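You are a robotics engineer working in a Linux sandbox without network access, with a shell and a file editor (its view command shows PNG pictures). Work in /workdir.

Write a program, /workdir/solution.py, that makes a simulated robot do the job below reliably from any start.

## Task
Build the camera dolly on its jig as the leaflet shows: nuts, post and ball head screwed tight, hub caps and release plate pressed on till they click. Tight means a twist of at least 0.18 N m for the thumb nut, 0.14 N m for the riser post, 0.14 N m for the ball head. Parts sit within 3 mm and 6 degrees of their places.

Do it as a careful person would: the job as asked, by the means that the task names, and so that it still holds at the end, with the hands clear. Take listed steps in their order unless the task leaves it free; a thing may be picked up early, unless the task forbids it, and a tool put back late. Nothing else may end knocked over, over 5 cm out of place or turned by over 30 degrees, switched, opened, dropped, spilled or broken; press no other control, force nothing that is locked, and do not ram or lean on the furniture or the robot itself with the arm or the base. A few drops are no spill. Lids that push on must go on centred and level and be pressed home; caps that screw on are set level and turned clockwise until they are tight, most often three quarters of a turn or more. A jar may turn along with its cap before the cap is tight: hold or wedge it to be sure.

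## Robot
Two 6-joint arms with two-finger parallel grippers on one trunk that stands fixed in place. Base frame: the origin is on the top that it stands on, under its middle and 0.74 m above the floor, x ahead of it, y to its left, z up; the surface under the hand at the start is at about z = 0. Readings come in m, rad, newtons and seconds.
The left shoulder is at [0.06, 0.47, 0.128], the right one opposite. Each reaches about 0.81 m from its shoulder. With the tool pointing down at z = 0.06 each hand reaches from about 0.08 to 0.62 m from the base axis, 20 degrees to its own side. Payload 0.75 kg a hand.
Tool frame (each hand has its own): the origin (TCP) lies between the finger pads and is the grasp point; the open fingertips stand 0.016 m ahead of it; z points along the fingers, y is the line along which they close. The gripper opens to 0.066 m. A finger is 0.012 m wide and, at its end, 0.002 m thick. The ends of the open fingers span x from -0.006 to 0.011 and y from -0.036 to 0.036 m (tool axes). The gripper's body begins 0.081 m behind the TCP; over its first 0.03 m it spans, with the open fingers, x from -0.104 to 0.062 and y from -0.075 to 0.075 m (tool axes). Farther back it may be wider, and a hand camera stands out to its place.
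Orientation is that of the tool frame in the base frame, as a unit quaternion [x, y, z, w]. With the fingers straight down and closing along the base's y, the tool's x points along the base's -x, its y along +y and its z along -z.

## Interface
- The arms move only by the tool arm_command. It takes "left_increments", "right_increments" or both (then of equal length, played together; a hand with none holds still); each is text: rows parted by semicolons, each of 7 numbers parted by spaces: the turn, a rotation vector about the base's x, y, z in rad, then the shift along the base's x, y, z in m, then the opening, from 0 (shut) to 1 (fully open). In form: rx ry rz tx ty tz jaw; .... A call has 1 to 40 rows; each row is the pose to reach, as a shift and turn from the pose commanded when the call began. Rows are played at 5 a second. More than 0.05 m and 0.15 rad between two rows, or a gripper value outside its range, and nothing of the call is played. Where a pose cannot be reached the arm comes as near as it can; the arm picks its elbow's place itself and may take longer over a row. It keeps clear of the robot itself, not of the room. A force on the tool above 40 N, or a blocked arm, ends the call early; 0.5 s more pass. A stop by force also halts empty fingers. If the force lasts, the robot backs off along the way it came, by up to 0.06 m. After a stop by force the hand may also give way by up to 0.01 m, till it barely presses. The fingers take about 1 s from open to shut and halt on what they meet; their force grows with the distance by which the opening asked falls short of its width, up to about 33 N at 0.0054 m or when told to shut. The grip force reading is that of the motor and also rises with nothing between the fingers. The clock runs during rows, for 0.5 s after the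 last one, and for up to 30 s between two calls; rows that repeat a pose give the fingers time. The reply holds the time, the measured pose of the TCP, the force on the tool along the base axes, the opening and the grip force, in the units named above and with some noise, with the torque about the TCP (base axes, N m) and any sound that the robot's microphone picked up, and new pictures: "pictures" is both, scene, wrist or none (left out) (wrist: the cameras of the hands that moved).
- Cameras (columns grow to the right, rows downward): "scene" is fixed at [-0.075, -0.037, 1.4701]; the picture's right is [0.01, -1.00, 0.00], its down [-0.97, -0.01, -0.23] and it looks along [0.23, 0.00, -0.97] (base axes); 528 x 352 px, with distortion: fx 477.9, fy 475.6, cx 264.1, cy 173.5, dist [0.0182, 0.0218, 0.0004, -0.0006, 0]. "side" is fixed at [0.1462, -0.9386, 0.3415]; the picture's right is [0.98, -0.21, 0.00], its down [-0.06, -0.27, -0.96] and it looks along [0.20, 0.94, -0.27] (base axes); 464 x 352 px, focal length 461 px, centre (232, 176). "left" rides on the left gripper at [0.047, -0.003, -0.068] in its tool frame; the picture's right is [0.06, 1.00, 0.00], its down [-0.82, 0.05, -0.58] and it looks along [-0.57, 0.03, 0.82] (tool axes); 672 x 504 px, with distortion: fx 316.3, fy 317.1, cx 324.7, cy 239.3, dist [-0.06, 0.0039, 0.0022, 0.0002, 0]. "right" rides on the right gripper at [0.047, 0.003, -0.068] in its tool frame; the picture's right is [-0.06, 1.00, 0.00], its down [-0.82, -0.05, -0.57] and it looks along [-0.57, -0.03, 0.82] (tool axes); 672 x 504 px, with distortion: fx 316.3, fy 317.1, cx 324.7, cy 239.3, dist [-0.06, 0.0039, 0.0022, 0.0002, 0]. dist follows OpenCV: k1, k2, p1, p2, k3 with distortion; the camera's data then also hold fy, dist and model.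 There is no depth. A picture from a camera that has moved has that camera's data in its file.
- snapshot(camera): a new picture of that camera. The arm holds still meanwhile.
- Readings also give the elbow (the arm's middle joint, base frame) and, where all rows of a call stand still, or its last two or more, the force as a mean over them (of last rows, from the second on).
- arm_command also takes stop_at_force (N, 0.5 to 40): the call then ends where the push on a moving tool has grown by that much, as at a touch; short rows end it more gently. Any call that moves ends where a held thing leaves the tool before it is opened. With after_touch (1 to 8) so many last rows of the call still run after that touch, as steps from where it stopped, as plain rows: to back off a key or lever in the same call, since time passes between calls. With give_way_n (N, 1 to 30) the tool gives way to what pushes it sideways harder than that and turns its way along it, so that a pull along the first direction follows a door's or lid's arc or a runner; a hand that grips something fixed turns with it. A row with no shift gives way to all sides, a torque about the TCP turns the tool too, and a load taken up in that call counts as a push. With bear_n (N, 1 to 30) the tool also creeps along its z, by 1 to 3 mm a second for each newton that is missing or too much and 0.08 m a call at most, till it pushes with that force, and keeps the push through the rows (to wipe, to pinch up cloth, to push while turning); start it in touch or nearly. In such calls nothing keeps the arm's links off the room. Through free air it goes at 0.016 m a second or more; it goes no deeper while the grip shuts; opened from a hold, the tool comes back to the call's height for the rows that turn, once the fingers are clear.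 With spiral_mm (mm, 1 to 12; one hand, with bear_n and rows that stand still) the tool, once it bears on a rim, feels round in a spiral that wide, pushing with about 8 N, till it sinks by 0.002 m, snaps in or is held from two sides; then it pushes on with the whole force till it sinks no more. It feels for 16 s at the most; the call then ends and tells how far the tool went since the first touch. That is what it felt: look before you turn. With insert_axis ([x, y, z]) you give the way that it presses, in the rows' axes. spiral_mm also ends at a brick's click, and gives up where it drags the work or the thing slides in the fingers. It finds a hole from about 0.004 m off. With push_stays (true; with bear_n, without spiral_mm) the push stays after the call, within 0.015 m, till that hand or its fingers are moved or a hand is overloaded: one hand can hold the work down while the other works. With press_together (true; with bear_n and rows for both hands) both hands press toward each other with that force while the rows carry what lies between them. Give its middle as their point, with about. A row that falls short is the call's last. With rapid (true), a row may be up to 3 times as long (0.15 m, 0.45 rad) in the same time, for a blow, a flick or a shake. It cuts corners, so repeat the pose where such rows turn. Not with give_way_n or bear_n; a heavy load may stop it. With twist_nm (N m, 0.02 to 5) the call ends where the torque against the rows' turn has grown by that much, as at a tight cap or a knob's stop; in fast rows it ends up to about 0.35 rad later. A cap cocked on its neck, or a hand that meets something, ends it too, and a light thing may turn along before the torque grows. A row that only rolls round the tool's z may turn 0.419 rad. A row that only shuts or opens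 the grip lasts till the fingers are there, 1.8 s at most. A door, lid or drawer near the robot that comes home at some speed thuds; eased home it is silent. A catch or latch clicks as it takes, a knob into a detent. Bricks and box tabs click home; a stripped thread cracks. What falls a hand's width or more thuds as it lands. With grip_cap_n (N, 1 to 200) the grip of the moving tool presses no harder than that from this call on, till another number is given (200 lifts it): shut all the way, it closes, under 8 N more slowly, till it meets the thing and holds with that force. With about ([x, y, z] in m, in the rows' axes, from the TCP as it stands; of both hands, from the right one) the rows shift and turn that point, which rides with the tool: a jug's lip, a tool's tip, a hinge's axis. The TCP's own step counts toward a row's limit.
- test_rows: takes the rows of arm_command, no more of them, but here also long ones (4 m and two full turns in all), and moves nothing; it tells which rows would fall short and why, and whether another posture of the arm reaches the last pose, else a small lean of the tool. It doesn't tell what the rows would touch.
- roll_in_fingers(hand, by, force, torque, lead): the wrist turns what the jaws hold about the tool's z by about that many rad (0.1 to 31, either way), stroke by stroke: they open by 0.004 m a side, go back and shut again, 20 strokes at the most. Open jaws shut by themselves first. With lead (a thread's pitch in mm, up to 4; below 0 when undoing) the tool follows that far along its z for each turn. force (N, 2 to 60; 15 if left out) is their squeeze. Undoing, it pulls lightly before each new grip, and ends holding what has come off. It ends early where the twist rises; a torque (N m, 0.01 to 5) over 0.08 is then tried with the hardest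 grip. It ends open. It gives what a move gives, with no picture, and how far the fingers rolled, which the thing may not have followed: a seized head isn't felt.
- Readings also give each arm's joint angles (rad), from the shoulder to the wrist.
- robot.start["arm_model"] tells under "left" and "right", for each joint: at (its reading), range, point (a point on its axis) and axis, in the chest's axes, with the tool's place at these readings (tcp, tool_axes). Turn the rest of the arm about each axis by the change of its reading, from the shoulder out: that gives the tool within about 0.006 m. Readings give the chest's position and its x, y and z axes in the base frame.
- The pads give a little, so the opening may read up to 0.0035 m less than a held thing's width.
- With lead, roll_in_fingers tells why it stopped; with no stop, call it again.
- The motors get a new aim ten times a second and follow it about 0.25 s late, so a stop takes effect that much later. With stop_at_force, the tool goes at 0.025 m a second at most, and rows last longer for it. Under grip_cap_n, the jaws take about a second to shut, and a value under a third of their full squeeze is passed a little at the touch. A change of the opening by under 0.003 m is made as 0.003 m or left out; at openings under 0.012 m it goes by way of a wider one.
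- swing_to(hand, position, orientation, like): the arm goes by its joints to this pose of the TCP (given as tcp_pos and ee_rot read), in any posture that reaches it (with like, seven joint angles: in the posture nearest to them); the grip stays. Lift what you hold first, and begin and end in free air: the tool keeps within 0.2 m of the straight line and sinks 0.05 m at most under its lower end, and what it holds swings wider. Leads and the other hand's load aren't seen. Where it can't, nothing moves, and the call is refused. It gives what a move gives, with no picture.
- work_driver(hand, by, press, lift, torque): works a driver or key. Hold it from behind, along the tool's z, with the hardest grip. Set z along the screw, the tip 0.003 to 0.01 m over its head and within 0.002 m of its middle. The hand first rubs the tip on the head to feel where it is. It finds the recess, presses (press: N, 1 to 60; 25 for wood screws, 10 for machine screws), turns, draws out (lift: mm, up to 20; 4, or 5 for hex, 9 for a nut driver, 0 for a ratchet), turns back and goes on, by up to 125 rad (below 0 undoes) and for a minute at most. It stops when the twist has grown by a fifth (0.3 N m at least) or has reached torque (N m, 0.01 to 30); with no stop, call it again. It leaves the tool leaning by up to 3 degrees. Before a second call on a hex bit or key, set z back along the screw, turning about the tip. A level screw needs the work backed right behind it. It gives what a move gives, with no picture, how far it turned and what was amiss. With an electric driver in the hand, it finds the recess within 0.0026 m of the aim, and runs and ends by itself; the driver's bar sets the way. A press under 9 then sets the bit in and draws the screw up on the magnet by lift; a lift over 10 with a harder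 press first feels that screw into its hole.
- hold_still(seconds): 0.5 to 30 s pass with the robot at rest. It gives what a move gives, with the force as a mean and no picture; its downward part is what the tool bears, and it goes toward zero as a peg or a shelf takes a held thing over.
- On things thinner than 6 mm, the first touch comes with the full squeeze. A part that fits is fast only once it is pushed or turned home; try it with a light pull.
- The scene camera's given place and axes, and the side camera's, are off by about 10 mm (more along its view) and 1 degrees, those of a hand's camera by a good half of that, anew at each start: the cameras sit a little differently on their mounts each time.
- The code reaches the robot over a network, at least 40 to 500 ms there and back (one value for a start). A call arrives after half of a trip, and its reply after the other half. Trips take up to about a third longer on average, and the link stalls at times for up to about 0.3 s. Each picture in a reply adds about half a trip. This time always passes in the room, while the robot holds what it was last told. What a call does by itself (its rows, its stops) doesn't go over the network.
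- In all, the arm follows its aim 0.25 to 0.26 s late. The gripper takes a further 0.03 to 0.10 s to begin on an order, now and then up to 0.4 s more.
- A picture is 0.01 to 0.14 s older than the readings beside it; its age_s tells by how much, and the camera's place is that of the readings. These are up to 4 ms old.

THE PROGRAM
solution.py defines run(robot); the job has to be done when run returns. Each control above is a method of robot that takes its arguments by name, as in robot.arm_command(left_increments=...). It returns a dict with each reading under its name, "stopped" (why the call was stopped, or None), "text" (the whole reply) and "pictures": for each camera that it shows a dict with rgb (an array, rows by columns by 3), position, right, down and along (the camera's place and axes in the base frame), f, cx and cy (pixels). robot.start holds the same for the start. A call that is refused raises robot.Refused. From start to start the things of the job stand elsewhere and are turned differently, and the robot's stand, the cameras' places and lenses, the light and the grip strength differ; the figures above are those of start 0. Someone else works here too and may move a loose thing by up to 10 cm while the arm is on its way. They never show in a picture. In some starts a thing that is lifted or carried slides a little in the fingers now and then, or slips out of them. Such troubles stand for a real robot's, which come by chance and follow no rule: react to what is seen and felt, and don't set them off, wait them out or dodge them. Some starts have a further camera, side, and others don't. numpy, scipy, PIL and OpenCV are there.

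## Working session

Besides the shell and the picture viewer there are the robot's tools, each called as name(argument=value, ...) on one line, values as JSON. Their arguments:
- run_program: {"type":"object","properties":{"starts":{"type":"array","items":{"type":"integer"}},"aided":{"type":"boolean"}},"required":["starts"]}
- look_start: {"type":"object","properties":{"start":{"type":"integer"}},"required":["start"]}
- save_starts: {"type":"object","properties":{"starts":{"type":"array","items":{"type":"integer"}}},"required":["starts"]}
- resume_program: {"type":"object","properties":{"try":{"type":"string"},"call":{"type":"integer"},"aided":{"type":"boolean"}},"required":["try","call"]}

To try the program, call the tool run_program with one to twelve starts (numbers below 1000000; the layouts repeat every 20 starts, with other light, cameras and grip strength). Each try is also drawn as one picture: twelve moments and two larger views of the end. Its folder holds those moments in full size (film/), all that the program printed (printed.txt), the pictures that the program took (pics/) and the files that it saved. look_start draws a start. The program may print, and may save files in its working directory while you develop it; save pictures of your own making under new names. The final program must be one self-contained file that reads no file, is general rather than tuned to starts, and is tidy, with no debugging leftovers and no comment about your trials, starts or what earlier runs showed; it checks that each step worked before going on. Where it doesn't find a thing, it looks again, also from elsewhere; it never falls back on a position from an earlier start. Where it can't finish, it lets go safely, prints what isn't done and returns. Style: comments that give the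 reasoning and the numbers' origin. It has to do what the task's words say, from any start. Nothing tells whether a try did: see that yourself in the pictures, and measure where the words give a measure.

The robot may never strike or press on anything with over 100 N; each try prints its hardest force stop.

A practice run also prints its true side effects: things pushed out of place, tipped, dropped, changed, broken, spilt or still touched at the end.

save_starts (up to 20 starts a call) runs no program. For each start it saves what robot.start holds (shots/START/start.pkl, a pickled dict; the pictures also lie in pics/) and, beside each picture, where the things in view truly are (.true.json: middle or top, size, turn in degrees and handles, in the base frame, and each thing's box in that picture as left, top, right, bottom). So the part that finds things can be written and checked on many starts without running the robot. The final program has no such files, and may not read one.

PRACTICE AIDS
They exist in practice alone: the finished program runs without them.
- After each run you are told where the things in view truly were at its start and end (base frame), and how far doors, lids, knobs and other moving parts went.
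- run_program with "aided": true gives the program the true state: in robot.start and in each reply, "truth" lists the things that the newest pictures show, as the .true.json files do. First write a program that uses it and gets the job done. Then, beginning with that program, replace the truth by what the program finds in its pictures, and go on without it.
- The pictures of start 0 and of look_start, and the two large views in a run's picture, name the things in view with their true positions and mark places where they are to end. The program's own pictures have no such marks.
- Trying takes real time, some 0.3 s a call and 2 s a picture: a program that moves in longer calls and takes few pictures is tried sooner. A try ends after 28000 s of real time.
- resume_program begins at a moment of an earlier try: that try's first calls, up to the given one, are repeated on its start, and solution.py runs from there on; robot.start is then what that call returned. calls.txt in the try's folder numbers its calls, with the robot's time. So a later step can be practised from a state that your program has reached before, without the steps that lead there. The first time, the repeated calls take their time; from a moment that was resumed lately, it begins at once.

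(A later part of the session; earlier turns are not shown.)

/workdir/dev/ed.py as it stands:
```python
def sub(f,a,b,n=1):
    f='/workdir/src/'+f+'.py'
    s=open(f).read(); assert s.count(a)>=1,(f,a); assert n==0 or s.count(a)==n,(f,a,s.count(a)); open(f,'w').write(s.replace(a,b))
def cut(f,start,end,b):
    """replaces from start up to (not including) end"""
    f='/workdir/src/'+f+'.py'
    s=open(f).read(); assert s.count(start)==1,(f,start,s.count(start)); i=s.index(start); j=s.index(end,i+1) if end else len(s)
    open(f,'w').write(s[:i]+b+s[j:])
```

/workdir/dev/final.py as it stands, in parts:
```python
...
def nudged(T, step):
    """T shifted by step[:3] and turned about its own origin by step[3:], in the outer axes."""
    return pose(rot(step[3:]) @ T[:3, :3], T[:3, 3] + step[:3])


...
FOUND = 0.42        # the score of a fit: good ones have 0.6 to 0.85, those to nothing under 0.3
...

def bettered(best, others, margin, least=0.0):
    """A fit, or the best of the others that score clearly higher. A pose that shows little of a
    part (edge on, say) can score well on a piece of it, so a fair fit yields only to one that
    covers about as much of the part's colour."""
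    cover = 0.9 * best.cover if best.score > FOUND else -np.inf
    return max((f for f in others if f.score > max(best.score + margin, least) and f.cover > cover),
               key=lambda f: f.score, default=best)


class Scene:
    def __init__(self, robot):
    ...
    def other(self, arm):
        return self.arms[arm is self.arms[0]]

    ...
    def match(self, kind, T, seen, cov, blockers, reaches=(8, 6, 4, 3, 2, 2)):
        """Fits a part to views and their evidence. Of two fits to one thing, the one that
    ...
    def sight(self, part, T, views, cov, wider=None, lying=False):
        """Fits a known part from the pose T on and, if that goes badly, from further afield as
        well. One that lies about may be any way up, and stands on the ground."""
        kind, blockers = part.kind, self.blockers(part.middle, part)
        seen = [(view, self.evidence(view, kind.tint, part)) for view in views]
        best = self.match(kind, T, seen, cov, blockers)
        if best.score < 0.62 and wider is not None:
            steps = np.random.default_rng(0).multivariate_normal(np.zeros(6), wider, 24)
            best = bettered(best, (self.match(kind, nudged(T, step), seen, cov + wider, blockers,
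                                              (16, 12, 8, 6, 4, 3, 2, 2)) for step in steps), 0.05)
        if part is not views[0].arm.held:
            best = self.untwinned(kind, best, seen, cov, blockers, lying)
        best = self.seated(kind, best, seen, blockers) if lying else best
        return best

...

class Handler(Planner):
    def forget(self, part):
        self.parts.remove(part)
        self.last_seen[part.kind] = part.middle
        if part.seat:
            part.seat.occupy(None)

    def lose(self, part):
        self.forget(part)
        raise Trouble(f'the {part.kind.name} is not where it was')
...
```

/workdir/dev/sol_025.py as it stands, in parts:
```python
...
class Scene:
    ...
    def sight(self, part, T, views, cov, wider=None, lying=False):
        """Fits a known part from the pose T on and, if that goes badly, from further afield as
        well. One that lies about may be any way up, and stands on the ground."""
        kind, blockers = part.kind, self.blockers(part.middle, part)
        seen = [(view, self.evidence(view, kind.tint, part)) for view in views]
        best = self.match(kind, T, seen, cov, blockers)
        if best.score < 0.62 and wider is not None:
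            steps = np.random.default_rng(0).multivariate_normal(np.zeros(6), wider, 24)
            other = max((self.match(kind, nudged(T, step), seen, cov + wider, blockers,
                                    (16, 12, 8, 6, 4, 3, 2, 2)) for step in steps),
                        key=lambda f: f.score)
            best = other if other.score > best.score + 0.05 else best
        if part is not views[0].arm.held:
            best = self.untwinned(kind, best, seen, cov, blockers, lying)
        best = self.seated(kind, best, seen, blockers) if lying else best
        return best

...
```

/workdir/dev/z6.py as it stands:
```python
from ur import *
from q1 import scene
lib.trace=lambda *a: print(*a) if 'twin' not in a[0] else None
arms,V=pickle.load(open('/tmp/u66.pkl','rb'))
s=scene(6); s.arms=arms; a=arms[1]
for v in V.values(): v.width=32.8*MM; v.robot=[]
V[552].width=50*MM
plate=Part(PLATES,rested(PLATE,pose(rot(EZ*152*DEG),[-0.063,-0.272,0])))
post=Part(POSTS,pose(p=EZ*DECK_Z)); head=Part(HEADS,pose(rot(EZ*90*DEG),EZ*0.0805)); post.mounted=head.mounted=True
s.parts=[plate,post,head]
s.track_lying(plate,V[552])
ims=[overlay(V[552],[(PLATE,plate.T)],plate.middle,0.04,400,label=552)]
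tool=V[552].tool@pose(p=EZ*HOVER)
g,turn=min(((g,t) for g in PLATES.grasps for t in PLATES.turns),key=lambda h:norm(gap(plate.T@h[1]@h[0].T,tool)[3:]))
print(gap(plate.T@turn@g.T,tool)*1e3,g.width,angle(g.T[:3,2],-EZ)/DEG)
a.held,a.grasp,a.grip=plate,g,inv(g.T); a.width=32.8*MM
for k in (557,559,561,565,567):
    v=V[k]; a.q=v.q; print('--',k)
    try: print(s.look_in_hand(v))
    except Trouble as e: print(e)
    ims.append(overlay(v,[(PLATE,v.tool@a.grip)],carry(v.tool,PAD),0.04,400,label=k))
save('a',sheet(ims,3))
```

```bash
cd /workdir/dev; cat > /tmp/e4.py <<'EOF'
from ed import *
sub('g_scene','''def bettered(best, others, margin, least=0.0):
    """A fit, or the best of the others that score clearly higher. A pose that shows little of a
    part (edge on, say) can score well on a piece of it, so a fair fit yields only to one that
    covers about as much of the part's colour."""
    cover = 0.9 * best.cover if best.score > FOUND else -np.inf
    return max((f for f in others if f.score > max(best.score + margin, least) and f.cover > cover),
               key=lambda f: f.score, default=best)


''','')
sub('g_scene','''            best = bettered(best, (self.match(kind, nudged(T, step), seen, cov + wider, blockers,
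                                              (16, 12, 8, 6, 4, 3, 2, 2)) for step in steps), 0.05)
''','''            other = max((self.match(kind, nudged(T, step), seen, cov + wider, blockers,
                                    (16, 12, 8, 6, 4, 3, 2, 2)) for step in steps),
                        key=lambda f: f.score)
            best = other if other.score > best.score + 0.05 else best
''')
sub('i_build','''class Handler(Planner):
''','''def bettered(best, others, margin, least):
    """A fit to a part seen close up, or the best of the others that score clearly higher. A pose
    that shows little of it (edge on, say) can score well on a piece of it, so a fair fit yields
    only to one that covers about as many pixels of the part's colour."""
    cover = 0.9 * best.cover - 100 if best.score > FOUND else -np.inf
    return max((f for f in others if f.score > max(best.score + margin, least) and f.cover > cover),
               key=lambda f: f.score, default=best)


class Handler(Planner):
''')
EOF
PYTHONPATH=. python3 /tmp/e4.py; python3 z6.py; python3 mk.py /workdir/dev/final.py; diff final.py sol_025.py; timeout 500 python3 d1.py 5 | tail -3
```

```text
  track release plate 0.73 0.73 [ 0.84 -0.40  0.08 -0.77 -0.46 -4.88] tilt 0.1
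[ 0.83  1.26 -0.61  7.07  8.22 -0.39] 0.034 45.000000000114596
-- 557
  track release plate 0.63 0.63 [-0.45 -0.34 -0.27 -5.02  6.26 -6.76] tilt 0.9
  track release plate 0.59 0.67 [  -1.72   -1.72   -7.85 -262.23  259.15  -16.57] tilt 19.9
   grip [ 0.43  0.12 -0.14  4.26  7.92  5.39]
True
-- 559
  track release plate 0.64 0.64 [  0.31  -0.13   0.74 -15.02 -16.35   1.36] tilt 74.3
  track release plate 0.65 0.65 [  0.41  -0.15   1.35  -9.61 -18.60   0.09] tilt 74.5
   grip [  0.95   0.26  -1.11   4.13 -14.27   3.80]
True
-- 561
  track release plate 0.67 0.67 [ 0.13 -0.04  0.72  2.50  0.19 -0.60] tilt 74.4
  track release plate 0.66 0.66 [ 0.14  0.02  0.60  3.95 -1.37 -0.94] tilt 74.4
   grip [  1.17   0.29  -1.78   2.41 -12.37   3.51]
True
-- 565
  track release plate 0.66 0.66 [-0.10  0.03  0.30 -0.21 -0.15 -1.20] tilt 74.4
  track release plate 0.65 0.65 [-0.11 -0.02  0.21 -1.82  1.74 -2.10] tilt 74.4
   grip [  1.24   0.32  -2.08   1.78 -12.13   4.54]
True
-- 567
  track release plate 0.67 0.67 [-0.03 -0.02  0.03  0.19 -0.97  1.68] tilt 74.3
  track release plate 0.66 0.66 [-0.02  0.07 -0.17  4.04 -4.22  0.21] tilt 74.3
   grip [  1.27   0.29  -2.11   1.89 -12.68   2.67]
True
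undefined set() unused {'run'} unread attrs set()
2346 lines
551,552c551
<     """The plate is blue. The tan of its pads, like that of glare on the bench, tells nothing. In
<     shade the pads are as dark as black things in the light, but redder."""
---
>     """The plate is blue. The tan of its pads, like that of glare on the bench, tells nothing."""
554,555c553
<     tan = above(-a, -0.45, 0.08) * np.maximum(above(a, -0.06, 0.06) * above(level, 60, 20),
<                                               above(a, 0.2, 0.06) * above(level, 28, 10))
---
>     tan = above(a, -0.06, 0.06) * above(-a, -0.45, 0.08) * above(level, 60, 20)
1101c1099
< Match = collections.namedtuple('Match', 'T score weight cover')
---
> Match = collections.namedtuple('Match', 'T score weight')
1241c1239
<                      (edges - 0.3) * length * filled, pro)
---
>                      (edges - 0.3) * length * filled)
1727,1735d1724
< def bettered(best, others, margin, least):
<     """A fit to a part seen close up, or the best of the others that score clearly higher. A pose
<     that shows little of it (edge on, say) can score well on a piece of it, so a fair fit yields
<     only to one that covers about as many pixels of the part's colour."""
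<     cover = 0.9 * best.cover - 100 if best.score > FOUND else -np.inf
<     return max((f for f in others if f.score > max(best.score + margin, least) and f.cover > cover),
<                key=lambda f: f.score, default=best)
< 
< 
1766c1755,1756
<         best = bettered(best, others, 0.08, 0.5)
---
>         other = max(others, key=lambda f: f.score)
>         best = other if other.score > max(best.score + 0.08, 0.5) else best
1769,1770c1759,1761
<             best = bettered(best, (self.sight(part, pose(S, pad - S @ pad) @ part.T, [view],
<                                               4 * slid @ slid.T) for S in swings), 0.12, 0.55)
---
>             other = max((self.sight(part, pose(S, pad - S @ pad) @ part.T, [view],
>                                     4 * slid @ slid.T) for S in swings), key=lambda f: f.score)
>             best = other if other.score > max(best.score + 0.12, 0.55) else best
1896,1898c1887
<         # If spot after spot seems taken, what shows there is the part in hand.
<         if (made_out and len(self.avoided) < 4
<                 and (~greenish(cv2.medianBlur(view.rgb, 15))[y, x]).sum() > 8):
---
>         if made_out and (~greenish(cv2.medianBlur(view.rgb, 15))[y, x]).sum() > 8:
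901.1999999999981 494 21.544984162
```

```bash
cd /workdir/dev; cp -r ../src ../src_026; python3 mk.py /workdir/solution.py; cp /workdir/solution.py sol_026.py; python3 -c "import ast;ast.parse(open('/workdir/solution.py').read())"; grep -n "trace\|picture_of\|note(" /workdir/solution.py | head; awk 'length>100' /workdir/solution.py | wc -l
```

```text
undefined set() unused {'run'} unread attrs set()
2346 lines
0
```

run_program(starts=[72,73,74,75,76,77,78,79,80,81,82,83], aided=false)

```text
start 72: the program ran to its end; ended at 1124 s after 549 calls; force stops 0; side effects: none; picture: runs/026_start72/film.png
truly, at the start (base frame, m): dolly axle middle [0.478, 0.254, 0.019], turned -14.0 degrees; skate wheel middle [0.37, 0.175, 0.037], turned 0.0 degrees; skate wheel middle [0.37, -0.125, 0.037], turned 0.0 degrees; dolly axle middle [0.465, -0.165, 0.019], turned -90.0 degrees; skate wheel middle [0.37, 0.245, 0.037], turned 0.0 degrees; skate wheel middle [0.37, -0.195, 0.037], turned 0.0 degrees; thumb nut middle [0.29, 0.389, 0.018], turned 123.0 degrees; hub cap middle [0.285, 0.175, 0.019], turned 19.0 degrees; hub cap middle [0.285, -0.125, 0.019], turned 19.0 degrees; thumb nut middle [0.396, -0.317, 0.018], turned -55.0 degrees; hub cap middle [0.285, 0.245, 0.019], turned 19.0 degrees; hub cap middle [0.285, -0.195, 0.019], turned 19.0 degrees; riser post middle [0.366, 0.37, 0.024], turned -17.0 degrees; ball head middle [0.54, -0.249, 0.02], turned 37.0 degrees; release plate middle [0.204, -0.223, 0.014], turned -54.0 degrees; dolly deck middle [0.365, 0.025, 0.051], turned -90.0 degrees
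truly, at the end (base frame, m): dolly axle middle [0.433, 0.025, 0.05], turned -91.0 degrees; skate wheel middle [0.434, 0.071, 0.05], turned -1.0 degrees; skate wheel middle [0.433, -0.022, 0.05], turned 179.0 degrees; dolly axle middle [0.297, 0.026, 0.05], turned -91.0 degrees; skate wheel middle [0.298, 0.072, 0.05], turned -1.0 degrees; skate wheel middle [0.296, -0.02, 0.05], turned -1.0 degrees; thumb nut middle [0.433, 0.024, 0.065], turned -133.0 degrees; hub cap middle [0.434, 0.091, 0.05], turned 177.0 degrees; hub cap middle [0.432, -0.042, 0.05], turned 0.0 degrees; thumb nut middle [0.297, 0.026, 0.065], turned 113.0 degrees; hub cap middle [0.298, 0.092, 0.05], turned -1.0 degrees; hub cap middle [0.296, -0.041, 0.05], turned 2.0 degrees; riser post middle [0.365, 0.025, 0.067], turned -142.0 degrees; ball head middle [0.365, 0.025, 0.11], turned -90.0 degrees; release plate middle [0.365, 0.025, 0.142], turned 90.0 degrees; white plug middle [0.411, -0.455, 0.006], turned -179.0 degrees

start 73: the program ran to its end; ended at 1288 s after 605 calls; force stops 0; side effects: none; picture: runs/026_start73/film.png
truly, at the start (base frame, m): dolly axle middle [0.435, 0.064, 0.019], turned -178.0 degrees; skate wheel middle [0.37, 0.125, 0.037], turned 0.0 degrees; skate wheel middle [0.37, -0.175, 0.037], turned 0.0 degrees; dolly axle middle [0.465, -0.241, 0.019], turned 139.0 degrees; skate wheel middle [0.37, 0.195, 0.037], turned 0.0 degrees; skate wheel middle [0.37, -0.245, 0.037], turned 0.0 degrees; thumb nut middle [0.272, 0.262, 0.018], turned 10.0 degrees; hub cap middle [0.285, 0.125, 0.019], turned 19.0 degrees; hub cap middle [0.285, -0.175, 0.019], turned 19.0 degrees; thumb nut middle [0.339, -0.316, 0.018], turned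 112.0 degrees; hub cap middle [0.285, 0.195, 0.019], turned 19.0 degrees; hub cap middle [0.285, -0.245, 0.019], turned 19.0 degrees; riser post middle [0.505, 0.285, 0.024], turned -95.0 degrees; ball head middle [0.54, -0.378, 0.02], turned 92.0 degrees; release plate middle [0.331, -0.38, 0.018], turned -13.0 degrees; dolly deck middle [0.365, -0.025, 0.051], turned -90.0 degrees
truly, at the end (base frame, m): dolly axle middle [0.432, -0.026, 0.05], turned 90.0 degrees; skate wheel middle [0.432, 0.02, 0.049], turned 0.0 degrees; skate wheel middle [0.432, -0.072, 0.05], turned 180.0 degrees; dolly axle middle [0.297, -0.026, 0.05], turned -90.0 degrees; skate wheel middle [0.296, 0.02, 0.049], turned -180.0 degrees; skate wheel middle [0.297, -0.072, 0.05], turned 0.0 degrees; thumb nut middle [0.297, -0.025, 0.065], turned 119.0 degrees; hub cap middle [0.432, 0.041, 0.05], turned 1.0 degrees; hub cap middle [0.297, -0.092, 0.05], turned -180.0 degrees; thumb nut middle [0.433, -0.026, 0.065], turned -178.0 degrees; hub cap middle [0.296, 0.041, 0.05], turned 180.0 degrees; hub cap middle [0.432, -0.092, 0.05], turned 39.0 degrees; riser post middle [0.365, -0.025, 0.067], turned -67.0 degrees; ball head middle [0.365, -0.025, 0.11], turned -89.0 degrees; release plate middle [0.365, -0.025, 0.142], turned 92.0 degrees; red plug middle [0.361, 0.445, 0.007], turned -2.0 degrees
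axle: the axle does not go on

start 74: the program ran to its end; ended at 1183 s after 575 calls; force stops 0; side effects: none; picture: runs/026_start74/film.png
truly, at the start (base frame, m): dolly axle middle [0.477, -0.048, 0.011], turned 97.0 degrees; skate wheel middle [0.32, 0.175, 0.037], turned 0.0 degrees; skate wheel middle [0.32, -0.125, 0.037], turned 0.0 degrees; dolly axle middle [0.51, -0.248, 0.011], turned -9.0 degrees; skate wheel middle [0.32, 0.245, 0.037], turned 0.0 degrees; skate wheel middle [0.32, -0.195, 0.037], turned 0.0 degrees; thumb nut middle [0.308, 0.39, 0.018], turned 158.0 degrees; hub cap middle [0.235, 0.175, 0.019], turned 19.0 degrees; hub cap middle [0.235, -0.125, 0.019], turned 19.0 degrees; thumb nut middle [0.41, -0.387, 0.009], turned -102.0 degrees; hub cap middle [0.235, 0.245, 0.019], turned 19.0 degrees; hub cap middle [0.235, -0.195, 0.019], turned 19.0 degrees; riser post middle [0.184, 0.161, 0.024], turned 52.0 degrees; ball head middle [0.489, -0.343, 0.02], turned -8.0 degrees; release plate middle [0.255, -0.267, 0.018], turned -143.0 degrees; dolly deck middle [0.315, 0.025, 0.051], turned -90.0 degrees
truly, at the end (base frame, m): dolly axle middle [0.247, 0.027, 0.05], turned 89.0 degrees; skate wheel middle [0.384, 0.071, 0.049], turned -1.0 degrees; skate wheel middle [0.382, -0.021, 0.05], turned 179.0 degrees; dolly axle middle [0.383, 0.025, 0.05], turned 89.0 degrees; skate wheel middle [0.248, 0.073, 0.05], turned -1.0 degrees; skate wheel middle [0.246, -0.019, 0.05], turned -1.0 degrees; thumb nut middle [0.383, 0.024, 0.065], turned -109.0 degrees; hub cap middle [0.248, 0.093, 0.05], turned 1.0 degrees; hub cap middle [0.382, -0.042, 0.05], turned 0.0 degrees; thumb nut middle [0.247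, 0.026, 0.065], turned -170.0 degrees; hub cap middle [0.384, 0.091, 0.05], turned 178.0 degrees; hub cap middle [0.246, -0.04, 0.05], turned 178.0 degrees; riser post middle [0.315, 0.025, 0.067], turned 139.0 degrees; ball head middle [0.315, 0.025, 0.11], turned -90.0 degrees; release plate middle [0.315, 0.025, 0.142], turned 90.0 degrees; white plug middle [0.319, -0.455, 0.006], turned -179.0 degrees
axle: the right arm was stopped: stopped in row 4 (right hand): the held thing left the tool; the commanded pose is now the measured one

start 75: the program ran to its end; ended at 1281 s after 558 calls; force stops 0; side effects: none; picture: runs/026_start75/film.png
truly, at the start (base frame, m): dolly axle middle [0.371, 0.086, 0.019], turned 1.0 degrees; skate wheel middle [0.32, 0.175, 0.037], turned 0.0 degrees; skate wheel middle [0.32, -0.125, 0.037], turned 0.0 degrees; dolly axle middle [0.404, -0.226, 0.019], turned 104.0 degrees; skate wheel middle [0.32, 0.245, 0.037], turned 0.0 degrees; skate wheel middle [0.32, -0.195, 0.037], turned 0.0 degrees; thumb nut middle [0.173, 0.244, 0.018], turned -21.0 degrees; hub cap middle [0.235, 0.175, 0.019], turned 19.0 degrees; hub cap middle [0.235, -0.125, 0.019], turned 19.0 degrees; thumb nut middle [0.422, -0.389, 0.007], turned -32.0 degrees; hub cap middle [0.235, 0.245, 0.019], turned 19.0 degrees; hub cap middle [0.235, -0.195, 0.019], turned 19.0 degrees; riser post middle [0.21, 0.356, 0.024], turned 105.0 degrees; ball head middle [0.493, -0.227, 0.02], turned 81.0 degrees; release plate middle [0.212, -0.311, 0.018], turned -49.0 degrees; dolly deck middle [0.315, 0.025, 0.051], turned -90.0 degrees
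truly, at the end (base frame, m): dolly axle middle [0.247, 0.027, 0.05], turned -91.0 degrees; skate wheel middle [0.384, 0.071, 0.049], turned -1.0 degrees; skate wheel middle [0.383, -0.021, 0.05], turned 179.0 degrees; dolly axle middle [0.383, 0.025, 0.05], turned 89.0 degrees; skate wheel middle [0.247, 0.073, 0.05], turned 179.0 degrees; skate wheel middle [0.246, -0.019, 0.05], turned -1.0 degrees; thumb nut middle [0.383, 0.024, 0.065], turned 114.0 degrees; hub cap middle [0.385, 0.091, 0.05], turned 178.0 degrees; hub cap middle [0.382, -0.042, 0.05], turned 0.0 degrees; thumb nut middle [0.247, 0.026, 0.065], turned 84.0 degrees; hub cap middle [0.248, 0.093, 0.05], turned 21.0 degrees; hub cap middle [0.246, -0.04, 0.05], turned 0.0 degrees; riser post middle [0.315, 0.025, 0.067], turned 176.0 degrees; ball head middle [0.315, 0.025, 0.11], turned -92.0 degrees; release plate middle [0.315, 0.025, 0.142], turned 89.0 degrees; red plug middle [0.311, 0.495, 0.007], turned -2.0 degrees
riser post: the riser post is not where it was

start 76: the program ran to its end; ended at 1183 s after 549 calls; force stops 0; side effects: none; picture: runs/026_start76/film.png
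truly, at the start (base frame, m): dolly axle middle [0.508, 0.11, 0.019], turned 83.0 degrees; skate wheel middle [0.37, 0.225, 0.037], turned 0.0 degrees; skate wheel middle [0.37, -0.075, 0.037], turned 0.0 degrees; dolly axle middle [0.411, -0.301, 0.019], turned 86.0 degrees; skate wheel middle [0.37, 0.295, 0.037], turned 0.0 degrees; skate wheel middle [0.37, -0.145, 0.037], turned 0.0 degrees; thumb nut middle [0.241, 0.262, 0.018], turned 128.0 degrees; hub cap middle [0.285, 0.225, 0.019], turned 19.0 degrees; hub cap middle [0.285, -0.075, 0.019], turned 19.0 degrees; thumb nut middle [0.352, -0.244, 0.018], turned -22.0 degrees; hub cap middle [0.285, 0.295, 0.019], turned 19.0 degrees; hub cap middle [0.285, -0.145, 0.019], turned 19.0 degrees; riser post middle [0.42, 0.384, 0.024], turned 144.0 degrees; ball head middle [0.549, -0.192, 0.02], turned 28.0 degrees; release plate middle [0.227, -0.103, 0.018], turned 172.0 degrees; dolly deck middle [0.365, 0.075, 0.051], turned -90.0 degrees
truly, at the end (base frame, m): dolly axle middle [0.433, 0.076, 0.05], turned 90.0 degrees; skate wheel middle [0.433, 0.122, 0.049], turned 0.0 degrees; skate wheel middle [0.296, 0.03, 0.049], turned 180.0 degrees; dolly axle middle [0.297, 0.076, 0.05], turned 90.0 degrees; skate wheel middle [0.297, 0.122, 0.049], turned 180.0 degrees; skate wheel middle [0.433, 0.03, 0.05], turned 180.0 degrees; thumb nut middle [0.433, 0.076, 0.065], turned -105.0 degrees; hub cap middle [0.297, 0.143, 0.05], turned 178.0 degrees; hub cap middle [0.296, 0.01, 0.05], turned 179.0 degrees; thumb nut middle [0.297, 0.076, 0.065], turned 92.0 degrees; hub cap middle [0.433, 0.142, 0.05], turned 2.0 degrees; hub cap middle [0.433, 0.009, 0.05], turned 176.0 degrees; riser post middle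 [0.365, 0.076, 0.067], turned -158.0 degrees; ball head middle [0.365, 0.076, 0.11], turned -89.0 degrees; release plate middle [0.365, 0.076, 0.142], turned -90.0 degrees; white plug middle [0.369, -0.405, 0.006], turned -179.0 degrees

start 77: the program ran to its end; ended at 1295 s after 612 calls; force stops 0; side effects: none; picture: runs/026_start77/film.png
truly, at the start (base frame, m): dolly axle middle [0.433, 0.152, 0.019], turned -153.0 degrees; skate wheel middle [0.32, 0.075, 0.037], turned 0.0 degrees; skate wheel middle [0.32, -0.225, 0.037], turned 0.0 degrees; dolly axle middle [0.486, -0.443, 0.008], turned -79.0 degrees; skate wheel middle [0.32, 0.145, 0.037], turned 0.0 degrees; skate wheel middle [0.32, -0.295, 0.037], turned 0.0 degrees; thumb nut middle [0.469, 0.219, 0.012], turned 172.0 degrees; hub cap middle [0.235, 0.075, 0.019], turned 19.0 degrees; hub cap middle [0.235, -0.225, 0.019], turned 19.0 degrees; thumb nut middle [0.334, -0.333, 0.018], turned -177.0 degrees; hub cap middle [0.235, 0.145, 0.019], turned 19.0 degrees; hub cap middle [0.235, -0.295, 0.019], turned 19.0 degrees; riser post middle [0.384, 0.272, 0.024], turned 28.0 degrees; ball head middle [0.363, -0.411, 0.031], turned 25.0 degrees; release plate middle [0.167, -0.263, 0.017], turned 158.0 degrees; dolly deck middle [0.315, -0.075, 0.051], turned -90.0 degrees
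truly, at the end (base frame, m): dolly axle middle [0.383, -0.076, 0.05], turned -90.0 degrees; skate wheel middle [0.248, -0.027, 0.049], turned -1.0 degrees; skate wheel middle [0.383, -0.122, 0.05], turned 180.0 degrees; dolly axle middle [0.247, -0.075, 0.05], turned -91.0 degrees; skate wheel middle [0.384, -0.03, 0.05], turned 0.0 degrees; skate wheel middle [0.247, -0.121, 0.049], turned 179.0 degrees; thumb nut middle [0.247, -0.074, 0.065], turned -98.0 degrees; hub cap middle [0.384, -0.01, 0.05], turned 7.0 degrees; hub cap middle [0.246, -0.141, 0.05], turned 1.0 degrees; thumb nut middle [0.383, -0.076, 0.065], turned -80.0 degrees; hub cap middle [0.248, -0.008, 0.05], turned 2.0 degrees; hub cap middle [0.383, -0.143, 0.05], turned 1.0 degrees; riser post middle [0.315, -0.075, 0.067], turned -84.0 degrees; ball head middle [0.315, -0.075, 0.11], turned -87.0 degrees; release plate middle [0.315, -0.075, 0.142], turned 93.0 degrees; white plug middle [0.319, -0.555, 0.006], turned -179.0 degrees
axle: the right arm was stopped: stopped in row 5 (right hand): the held thing left the tool; the commanded pose is now the measured one
axle: the right arm was stopped: stopped in row 4 (right hand): the held thing left the tool; the commanded pose is now the measured one
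wheel: the wheel does not go on
release plate: the release plate is not where it was

start 78: the program ran to its end; ended at 1133 s after 525 calls; force stops 0; side effects: none; picture: runs/026_start78/film.png
truly, at the start (base frame, m): dolly axle middle [0.506, 0.193, 0.019], turned -64.0 degrees; skate wheel middle [0.37, 0.125, 0.037], turned 0.0 degrees; skate wheel middle [0.37, -0.175, 0.037], turned 0.0 degrees; dolly axle middle [0.479, -0.228, 0.019], turned 38.0 degrees; skate wheel middle [0.37, 0.195, 0.037], turned 0.0 degrees; skate wheel middle [0.37, -0.245, 0.037], turned 0.0 degrees; thumb nut middle [0.4, 0.305, 0.018], turned 77.0 degrees; hub cap middle [0.285, 0.125, 0.019], turned 19.0 degrees; hub cap middle [0.285, -0.175, 0.019], turned 19.0 degrees; thumb nut middle [0.353, -0.382, 0.018], turned 103.0 degrees; hub cap middle [0.285, 0.195, 0.019], turned 19.0 degrees; hub cap middle [0.285, -0.245, 0.019], turned 19.0 degrees; riser post middle [0.297, 0.272, 0.024], turned 97.0 degrees; ball head middle [0.482, -0.312, 0.031], turned -175.0 degrees; release plate middle [0.303, -0.292, 0.018], turned 69.0 degrees; dolly deck middle [0.365, -0.025, 0.051], turned -90.0 degrees
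truly, at the end (base frame, m): dolly axle middle [0.296, -0.025, 0.05], turned -91.0 degrees; skate wheel middle [0.433, 0.02, 0.049], turned -1.0 degrees; skate wheel middle [0.432, -0.072, 0.05], turned 179.0 degrees; dolly axle middle [0.433, -0.026, 0.05], turned 89.0 degrees; skate wheel middle [0.297, 0.021, 0.05], turned -1.0 degrees; skate wheel middle [0.296, -0.071, 0.05], turned -1.0 degrees; thumb nut middle [0.297, -0.024, 0.065], turned 172.0 degrees; hub cap middle [0.434, 0.04, 0.05], turned 178.0 degrees; hub cap middle [0.295, -0.091, 0.05], turned 2.0 degrees; thumb nut middle [0.433, -0.026, 0.065], turned -180.0 degrees; hub cap middle [0.298, 0.042, 0.05], turned 0.0 degrees; hub cap middle [0.432, -0.093, 0.05], turned 1.0 degrees; riser post middle [0.365, -0.025, 0.067], turned -65.0 degrees; ball head middle [0.365, -0.025, 0.11], turned -91.0 degrees; release plate middle [0.365, -0.025, 0.142], turned -91.0 degrees; white plug middle [0.369, -0.505, 0.006], turned -179.0 degrees
axle: the axle is not where it was

start 79: the program ran to its end; ended at 2021 s after 569 calls; force stops 0; side effects: none; picture: runs/026_start79/film.png
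truly, at the start (base frame, m): dolly axle middle [0.419, -0.108, 0.019], turned 23.0 degrees; skate wheel middle [0.32, 0.175, 0.037], turned 0.0 degrees; skate wheel middle [0.32, -0.125, 0.037], turned 0.0 degrees; dolly axle middle [0.499, -0.23, 0.011], turned -168.0 degrees; skate wheel middle [0.32, 0.245, 0.037], turned 0.0 degrees; skate wheel middle [0.32, -0.195, 0.037], turned 0.0 degrees; thumb nut middle [0.174, 0.272, 0.018], turned -143.0 degrees; hub cap middle [0.235, 0.175, 0.019], turned 19.0 degrees; hub cap middle [0.235, -0.125, 0.019], turned 19.0 degrees; thumb nut middle [0.429, -0.389, 0.009], turned 129.0 degrees; hub cap middle [0.235, 0.245, 0.019], turned 19.0 degrees; hub cap middle [0.235, -0.195, 0.019], turned 19.0 degrees; riser post middle [0.349, 0.423, 0.023], turned -111.0 degrees; ball head middle [0.387, -0.246, 0.031], turned 119.0 degrees; release plate middle [0.167, -0.288, 0.018], turned 49.0 degrees; dolly deck middle [0.315, 0.025, 0.051], turned -90.0 degrees
truly, at the end (base frame, m): dolly axle middle [0.247, 0.024, 0.05], turned 91.0 degrees; skate wheel middle [0.383, 0.072, 0.05], turned 0.0 degrees; skate wheel middle [0.384, -0.02, 0.05], turned -180.0 degrees; dolly axle middle [0.384, 0.026, 0.05], turned -90.0 degrees; skate wheel middle [0.247, 0.07, 0.049], turned -179.0 degrees; skate wheel middle [0.248, -0.022, 0.05], turned 1.0 degrees; thumb nut middle [0.383, 0.026, 0.065], turned -19.0 degrees; hub cap middle [0.233, 0.118, 0.019], turned 15.0 degrees; thumb nut middle [0.247, 0.024, 0.065], turned 70.0 degrees; hub cap middle [0.383, 0.093, 0.05], turned 180.0 degrees; hub cap middle [0.247, 0.091, 0.05], turned -178.0 degrees; riser post middle [0.349, 0.424, 0.023], turned -115.0 degrees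; ball head middle [0.387, -0.246, 0.031], turned 119.0 degrees; release plate middle [0.164, -0.288, 0.016], turned 48.0 degrees; red plug middle [0.311, 0.495, 0.007], turned -2.0 degrees; red plug middle [0.269, 0.495, 0.007], turned -2.0 degrees
axle: the right arm was stopped: stopped in row 4 (right hand): the held thing left the tool; the commanded pose is now the measured one
hub cap: the hub cap is not where it was
hub cap: there is no way to take the hub cap to its place
hub cap: there is no way to take the hub cap to its place
hub cap: there is no way to take the hub cap to its place
hub cap: there is no way to take the hub cap to its place
hub cap: no hub cap is to be seen
hub cap: there is no way to take the hub cap to its place
hub cap: no hub cap is to be seen
hub cap: no hub cap is to be seen
hub cap: there is no way to take the hub cap to its place
hub cap: there is no way to take the hub cap to its place
hub cap: there is no way to take the hub cap to its place
hub cap: no hub cap is to be seen
hub cap: no hub cap is to be seen
Stopped, as the hub cap could not be put on. Not mounted: 1 x hub cap, 1 x riser post, 1 x ball head, 1 x release plate

start 80: the program ran to its end; ended at 1370 s after 620 calls; force stops 0; side effects: none; picture: runs/026_start80/film.png
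truly, at the start (base frame, m): dolly axle middle [0.35, 0.089, 0.019], turned 161.0 degrees; skate wheel middle [0.32, 0.175, 0.037], turned 0.0 degrees; skate wheel middle [0.32, -0.125, 0.037], turned 0.0 degrees; dolly axle middle [0.433, -0.2, 0.019], turned -132.0 degrees; skate wheel middle [0.32, 0.245, 0.037], turned 0.0 degrees; skate wheel middle [0.32, -0.195, 0.037], turned 0.0 degrees; thumb nut middle [0.188, 0.256, 0.018], turned 119.0 degrees; hub cap middle [0.235, 0.175, 0.019], turned 19.0 degrees; hub cap middle [0.235, -0.125, 0.019], turned 19.0 degrees; thumb nut middle [0.291, -0.383, 0.012], turned 86.0 degrees; hub cap middle [0.235, 0.245, 0.019], turned 19.0 degrees; hub cap middle [0.235, -0.195, 0.019], turned 19.0 degrees; riser post middle [0.439, 0.389, 0.024], turned 122.0 degrees; ball head middle [0.494, -0.363, 0.023], turned -126.0 degrees; release plate middle [0.148, -0.149, 0.007], turned 2.0 degrees; dolly deck middle [0.315, 0.025, 0.051], turned -90.0 degrees
truly, at the end (base frame, m): dolly axle middle [0.247, 0.026, 0.05], turned 90.0 degrees; skate wheel middle [0.384, 0.071, 0.049], turned -1.0 degrees; skate wheel middle [0.383, -0.023, 0.05], turned 179.0 degrees; dolly axle middle [0.383, 0.023, 0.05], turned -91.0 degrees; skate wheel middle [0.247, 0.072, 0.05], turned 180.0 degrees; skate wheel middle [0.247, -0.02, 0.05], turned 0.0 degrees; thumb nut middle [0.383, 0.024, 0.065], turned -97.0 degrees; hub cap middle [0.247, 0.093, 0.05], turned 3.0 degrees; hub cap middle [0.247, -0.04, 0.05], turned 4.0 degrees; thumb nut middle [0.247, 0.026, 0.065], turned -160.0 degrees; hub cap middle [0.384, 0.09, 0.05], turned 2.0 degrees; hub cap middle [0.382, -0.043, 0.05], turned 4.0 degrees; riser post middle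 [0.315, 0.025, 0.067], turned 177.0 degrees; ball head middle [0.315, 0.025, 0.11], turned -92.0 degrees; release plate middle [0.315, 0.025, 0.142], turned -91.0 degrees; white plug middle [0.319, -0.455, 0.006], turned -179.0 degrees
wheel: the right arm was stopped: stopped in row 4 (right hand): the held thing left the tool; the commanded pose is now the measured one
release plate: the release plate is not where it was
release plate: the left arm was stopped: stopped in row 4 (left hand): the held thing left the tool; the commanded pose is now the measured one

start 81: the program ran to its end; ended at 1179 s after 558 calls; force stops 0; side effects: none; picture: runs/026_start81/film.png
truly, at the start (base frame, m): dolly axle middle [0.452, 0.173, 0.019], turned -108.0 degrees; skate wheel middle [0.32, 0.175, 0.037], turned 0.0 degrees; skate wheel middle [0.32, -0.125, 0.037], turned 0.0 degrees; dolly axle middle [0.474, -0.298, 0.015], turned 113.0 degrees; skate wheel middle [0.32, 0.245, 0.037], turned 0.0 degrees; skate wheel middle [0.32, -0.195, 0.037], turned 0.0 degrees; thumb nut middle [0.185, 0.282, 0.018], turned -119.0 degrees; hub cap middle [0.235, 0.175, 0.019], turned 19.0 degrees; hub cap middle [0.235, -0.125, 0.019], turned 19.0 degrees; thumb nut middle [0.306, -0.325, 0.018], turned -122.0 degrees; hub cap middle [0.235, 0.245, 0.019], turned 19.0 degrees; hub cap middle [0.235, -0.195, 0.019], turned 19.0 degrees; riser post middle [0.274, 0.304, 0.024], turned -79.0 degrees; ball head middle [0.372, -0.371, 0.029], turned 167.0 degrees; release plate middle [0.143, -0.078, 0.007], turned -139.0 degrees; dolly deck middle [0.315, 0.025, 0.051], turned -90.0 degrees
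truly, at the end (base frame, m): dolly axle middle [0.383, 0.026, 0.05], turned -91.0 degrees; skate wheel middle [0.384, 0.072, 0.049], turned -1.0 degrees; skate wheel middle [0.383, -0.02, 0.05], turned 179.0 degrees; dolly axle middle [0.246, 0.026, 0.05], turned -90.0 degrees; skate wheel middle [0.246, 0.072, 0.05], turned 0.0 degrees; skate wheel middle [0.246, -0.02, 0.05], turned 0.0 degrees; thumb nut middle [0.383, 0.026, 0.065], turned 2.0 degrees; hub cap middle [0.246, 0.093, 0.05], turned 2.0 degrees; hub cap middle [0.383, -0.041, 0.05], turned 178.0 degrees; thumb nut middle [0.247, 0.026, 0.065], turned 51.0 degrees; hub cap middle [0.384, 0.092, 0.05], turned 175.0 degrees; hub cap middle [0.246, -0.04, 0.05], turned 1.0 degrees; riser post middle [0.315, 0.026, 0.067], turned -167.0 degrees; ball head middle [0.315, 0.026, 0.11], turned -88.0 degrees; release plate middle [0.315, 0.026, 0.142], turned 91.0 degrees; white plug middle [0.319, -0.455, 0.006], turned -179.0 degrees
axle: the axle is not where it was
ball head: the ball head is not where it was
release plate: there is no clear way
release plate: there is no clear way
release plate: there is no clear way

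start 82: the program ran to its end; ended at 1268 s after 579 calls; force stops 0; side effects: none; picture: runs/026_start82/film.png
truly, at the start (base frame, m): dolly axle middle [0.47, 0.094, 0.019], turned 27.0 degrees; skate wheel middle [0.37, 0.125, 0.037], turned 0.0 degrees; skate wheel middle [0.37, -0.175, 0.037], turned 0.0 degrees; dolly axle middle [0.465, -0.215, 0.019], turned -90.0 degrees; skate wheel middle [0.37, 0.195, 0.037], turned 0.0 degrees; skate wheel middle [0.37, -0.245, 0.037], turned 0.0 degrees; thumb nut middle [0.393, 0.39, 0.014], turned 5.0 degrees; hub cap middle [0.285, 0.125, 0.019], turned 19.0 degrees; hub cap middle [0.285, -0.175, 0.019], turned 19.0 degrees; thumb nut middle [0.388, -0.438, 0.014], turned 4.0 degrees; hub cap middle [0.285, 0.195, 0.019], turned 19.0 degrees; hub cap middle [0.285, -0.245, 0.019], turned 19.0 degrees; riser post middle [0.463, 0.341, 0.024], turned 59.0 degrees; ball head middle [0.524, -0.245, 0.025], turned -84.0 degrees; release plate middle [0.25, -0.107, 0.018], turned -137.0 degrees; dolly deck middle [0.365, -0.025, 0.051], turned -90.0 degrees
truly, at the end (base frame, m): dolly axle middle [0.296, -0.025, 0.05], turned -91.0 degrees; skate wheel middle [0.433, 0.022, 0.049], turned 0.0 degrees; skate wheel middle [0.433, -0.072, 0.05], turned 180.0 degrees; dolly axle middle [0.433, -0.026, 0.05], turned 90.0 degrees; skate wheel middle [0.297, 0.021, 0.05], turned -1.0 degrees; skate wheel middle [0.296, -0.071, 0.05], turned -1.0 degrees; thumb nut middle [0.297, -0.025, 0.065], turned -27.0 degrees; hub cap middle [0.297, 0.042, 0.05], turned 4.0 degrees; hub cap middle [0.433, -0.092, 0.05], turned 3.0 degrees; thumb nut middle [0.433, -0.026, 0.065], turned -59.0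 degrees; hub cap middle [0.433, 0.041, 0.05], turned 9.0 degrees; hub cap middle [0.296, -0.091, 0.05], turned 178.0 degrees; riser post middle [0.365, -0.025, 0.067], turned -31.0 degrees; ball head middle [0.365, -0.025, 0.11], turned -89.0 degrees; release plate middle [0.365, -0.025, 0.142], turned -89.0 degrees; white plug middle [0.369, -0.505, 0.006], turned -179.0 degrees
hub cap: the hub cap is not where it was

start 83: the program ran to its end; ended at 1034 s after 500 calls; force stops 0; side effects: none; picture: runs/026_start83/film.png
truly, at the start (base frame, m): dolly axle middle [0.464, 0.234, 0.018], turned -155.0 degrees; skate wheel middle [0.32, 0.125, 0.037], turned 0.0 degrees; skate wheel middle [0.32, -0.175, 0.037], turned 0.0 degrees; dolly axle middle [0.375, -0.416, 0.019], turned -81.0 degrees; skate wheel middle [0.32, 0.195, 0.037], turned 0.0 degrees; skate wheel middle [0.32, -0.245, 0.037], turned 0.0 degrees; thumb nut middle [0.274, 0.255, 0.018], turned 99.0 degrees; hub cap middle [0.235, 0.125, 0.019], turned 19.0 degrees; hub cap middle [0.235, -0.175, 0.019], turned 19.0 degrees; thumb nut middle [0.43, -0.433, 0.012], turned 2.0 degrees; hub cap middle [0.235, 0.195, 0.019], turned 19.0 degrees; hub cap middle [0.235, -0.245, 0.019], turned 19.0 degrees; riser post middle [0.249, 0.325, 0.024], turned -156.0 degrees; ball head middle [0.504, -0.285, 0.02], turned -108.0 degrees; release plate middle [0.241, -0.298, 0.018], turned 100.0 degrees; dolly deck middle [0.315, -0.025, 0.051], turned -90.0 degrees
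truly, at the end (base frame, m): dolly axle middle [0.247, -0.024, 0.05], turned 89.0 degrees; skate wheel middle [0.384, 0.022, 0.049], turned -1.0 degrees; skate wheel middle [0.382, -0.072, 0.05], turned 179.0 degrees; dolly axle middle [0.383, -0.026, 0.05], turned 89.0 degrees; skate wheel middle [0.248, 0.022, 0.049], turned -1.0 degrees; skate wheel middle [0.246, -0.071, 0.049], turned 179.0 degrees; thumb nut middle [0.383, -0.026, 0.065], turned -145.0 degrees; hub cap middle [0.384, 0.041, 0.05], turned 177.0 degrees; hub cap middle [0.381, -0.092, 0.05], turned 178.0 degrees; thumb nut middle [0.247, -0.024, 0.065], turned 95.0 degrees; hub cap middle [0.248, 0.042, 0.05], turned 1.0 degrees; hub cap middle [0.245, -0.091, 0.05], turned 0.0 degrees; riser post middle [0.315, -0.025, 0.067], turned -78.0 degrees; ball head middle [0.315, -0.025, 0.11], turned -89.0 degrees; release plate middle [0.315, -0.025, 0.142], turned 92.0 degrees; red plug middle [0.311, 0.445, 0.007], turned -2.0 degrees
```

```bash
cd /workdir/runs/026_start79; ls pics | grep png | tr '\n' ' '; echo; wc -l calls.txt
```

```text
000_left.png 000_right.png 000_scene.png 000_side.png 006_left.png 007_left.png 008_left.png 010_left.png 011_left.png 013_left.png 015_right.png 017_right.png 018_right.png 020_right.png 021_right.png 023_right.png 024_right.png 031_right.png 036_left.png 037_left.png 040_right.png 042_right.png 043_right.png 049_right.png 062_right.png 063_right.png 069_right.png 082_right.png 084_left.png 090_left.png 166_left.png 170_right.png 176_right.png 253_right.png 255_left.png 262_left.png 275_left.png 277_right.png 283_right.png 295_right.png 298_left.png 303_left.png 316_left.png 319_right.png 324_right.png 337_right.png 339_left.png 340_left.png 341_left.png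 342_left.png 344_left.png 345_left.png 350_left.png 365_left.png 367_right.png 372_right.png 388_right.png 391_right.png 396_right.png 401_right.png 404_left.png 411_left.png 426_left.png 428_right.png 429_right.png 432_left.png 433_left.png 434_left.png 435_left.png 436_left.png 437_left.png 438_left.png 439_left.png 440_right.png 441_right.png 443_right.png 444_right.png 445_right.png 446_right.png 447_right.png 449_right.png 451_left.png 452_left.png 454_right.png 455_right.png 458_left.png 459_left.png 460_left.png 461_left.png 462_left.png 463_left.png 464_left.png 465_left.png 466_right.png 467_right.png 468_right.png 470_right.png 471_right.png 472_right.png 473_right.png 474_right.png 475_right.png 476_right.png 480_left.png 481_left.png 482_left.png 483_left.png 484_left.png 485_left.png 487_right.png 488_right.png 489_right.png 490_right.png 491_right.png 493_right.png 494_right.png 495_right.png 498_left.png 499_left.png 500_left.png 501_left.png 502_left.png 503_left.png 506_right.png 507_right.png 508_right.png 509_right.png 510_right.png 511_right.png 512_right.png 513_right.png 516_left.png 517_left.png 518_left.png 519_left.png 520_left.png 521_left.png 522_left.png 523_left.png 525_right.png 526_right.png 527_right.png 528_right.png 529_right.png 530_right.png 531_right.png 533_right.png 536_left.png 537_left.png 538_left.png 539_left.png 540_left.png 541_left.png 543_right.png 544_right.png 545_right.png 546_right.png 547_right.png 548_right.png 549_right.png 551_right.png 554_left.png 555_left.png 556_left.png 557_left.png 558_left.png 559_left.png 561_right.png 562_right.png 563_right.png 564_right.png 565_right.png 566_right.png 567_right.png 569_right.png 571_left.png 572_left.png 574_right.png 575_right.png 577_left.png 578_left.png 580_left.png 581_left.png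 582_left.png 583_left.png 584_left.png 586_left.png 587_right.png 588_right.png 589_right.png 590_right.png 591_right.png 592_right.png 593_right.png 594_right.png 596_left.png 597_left.png 598_left.png 599_left.png 600_left.png 602_left.png 603_left.png 604_left.png 606_right.png 607_right.png 608_right.png 609_right.png 610_right.png 611_right.png 612_right.png 613_right.png 616_left.png 617_left.png 618_left.png 619_left.png 620_left.png 622_left.png 624_right.png 625_right.png 626_right.png 627_right.png 628_right.png 629_right.png 
569 calls.txt
```

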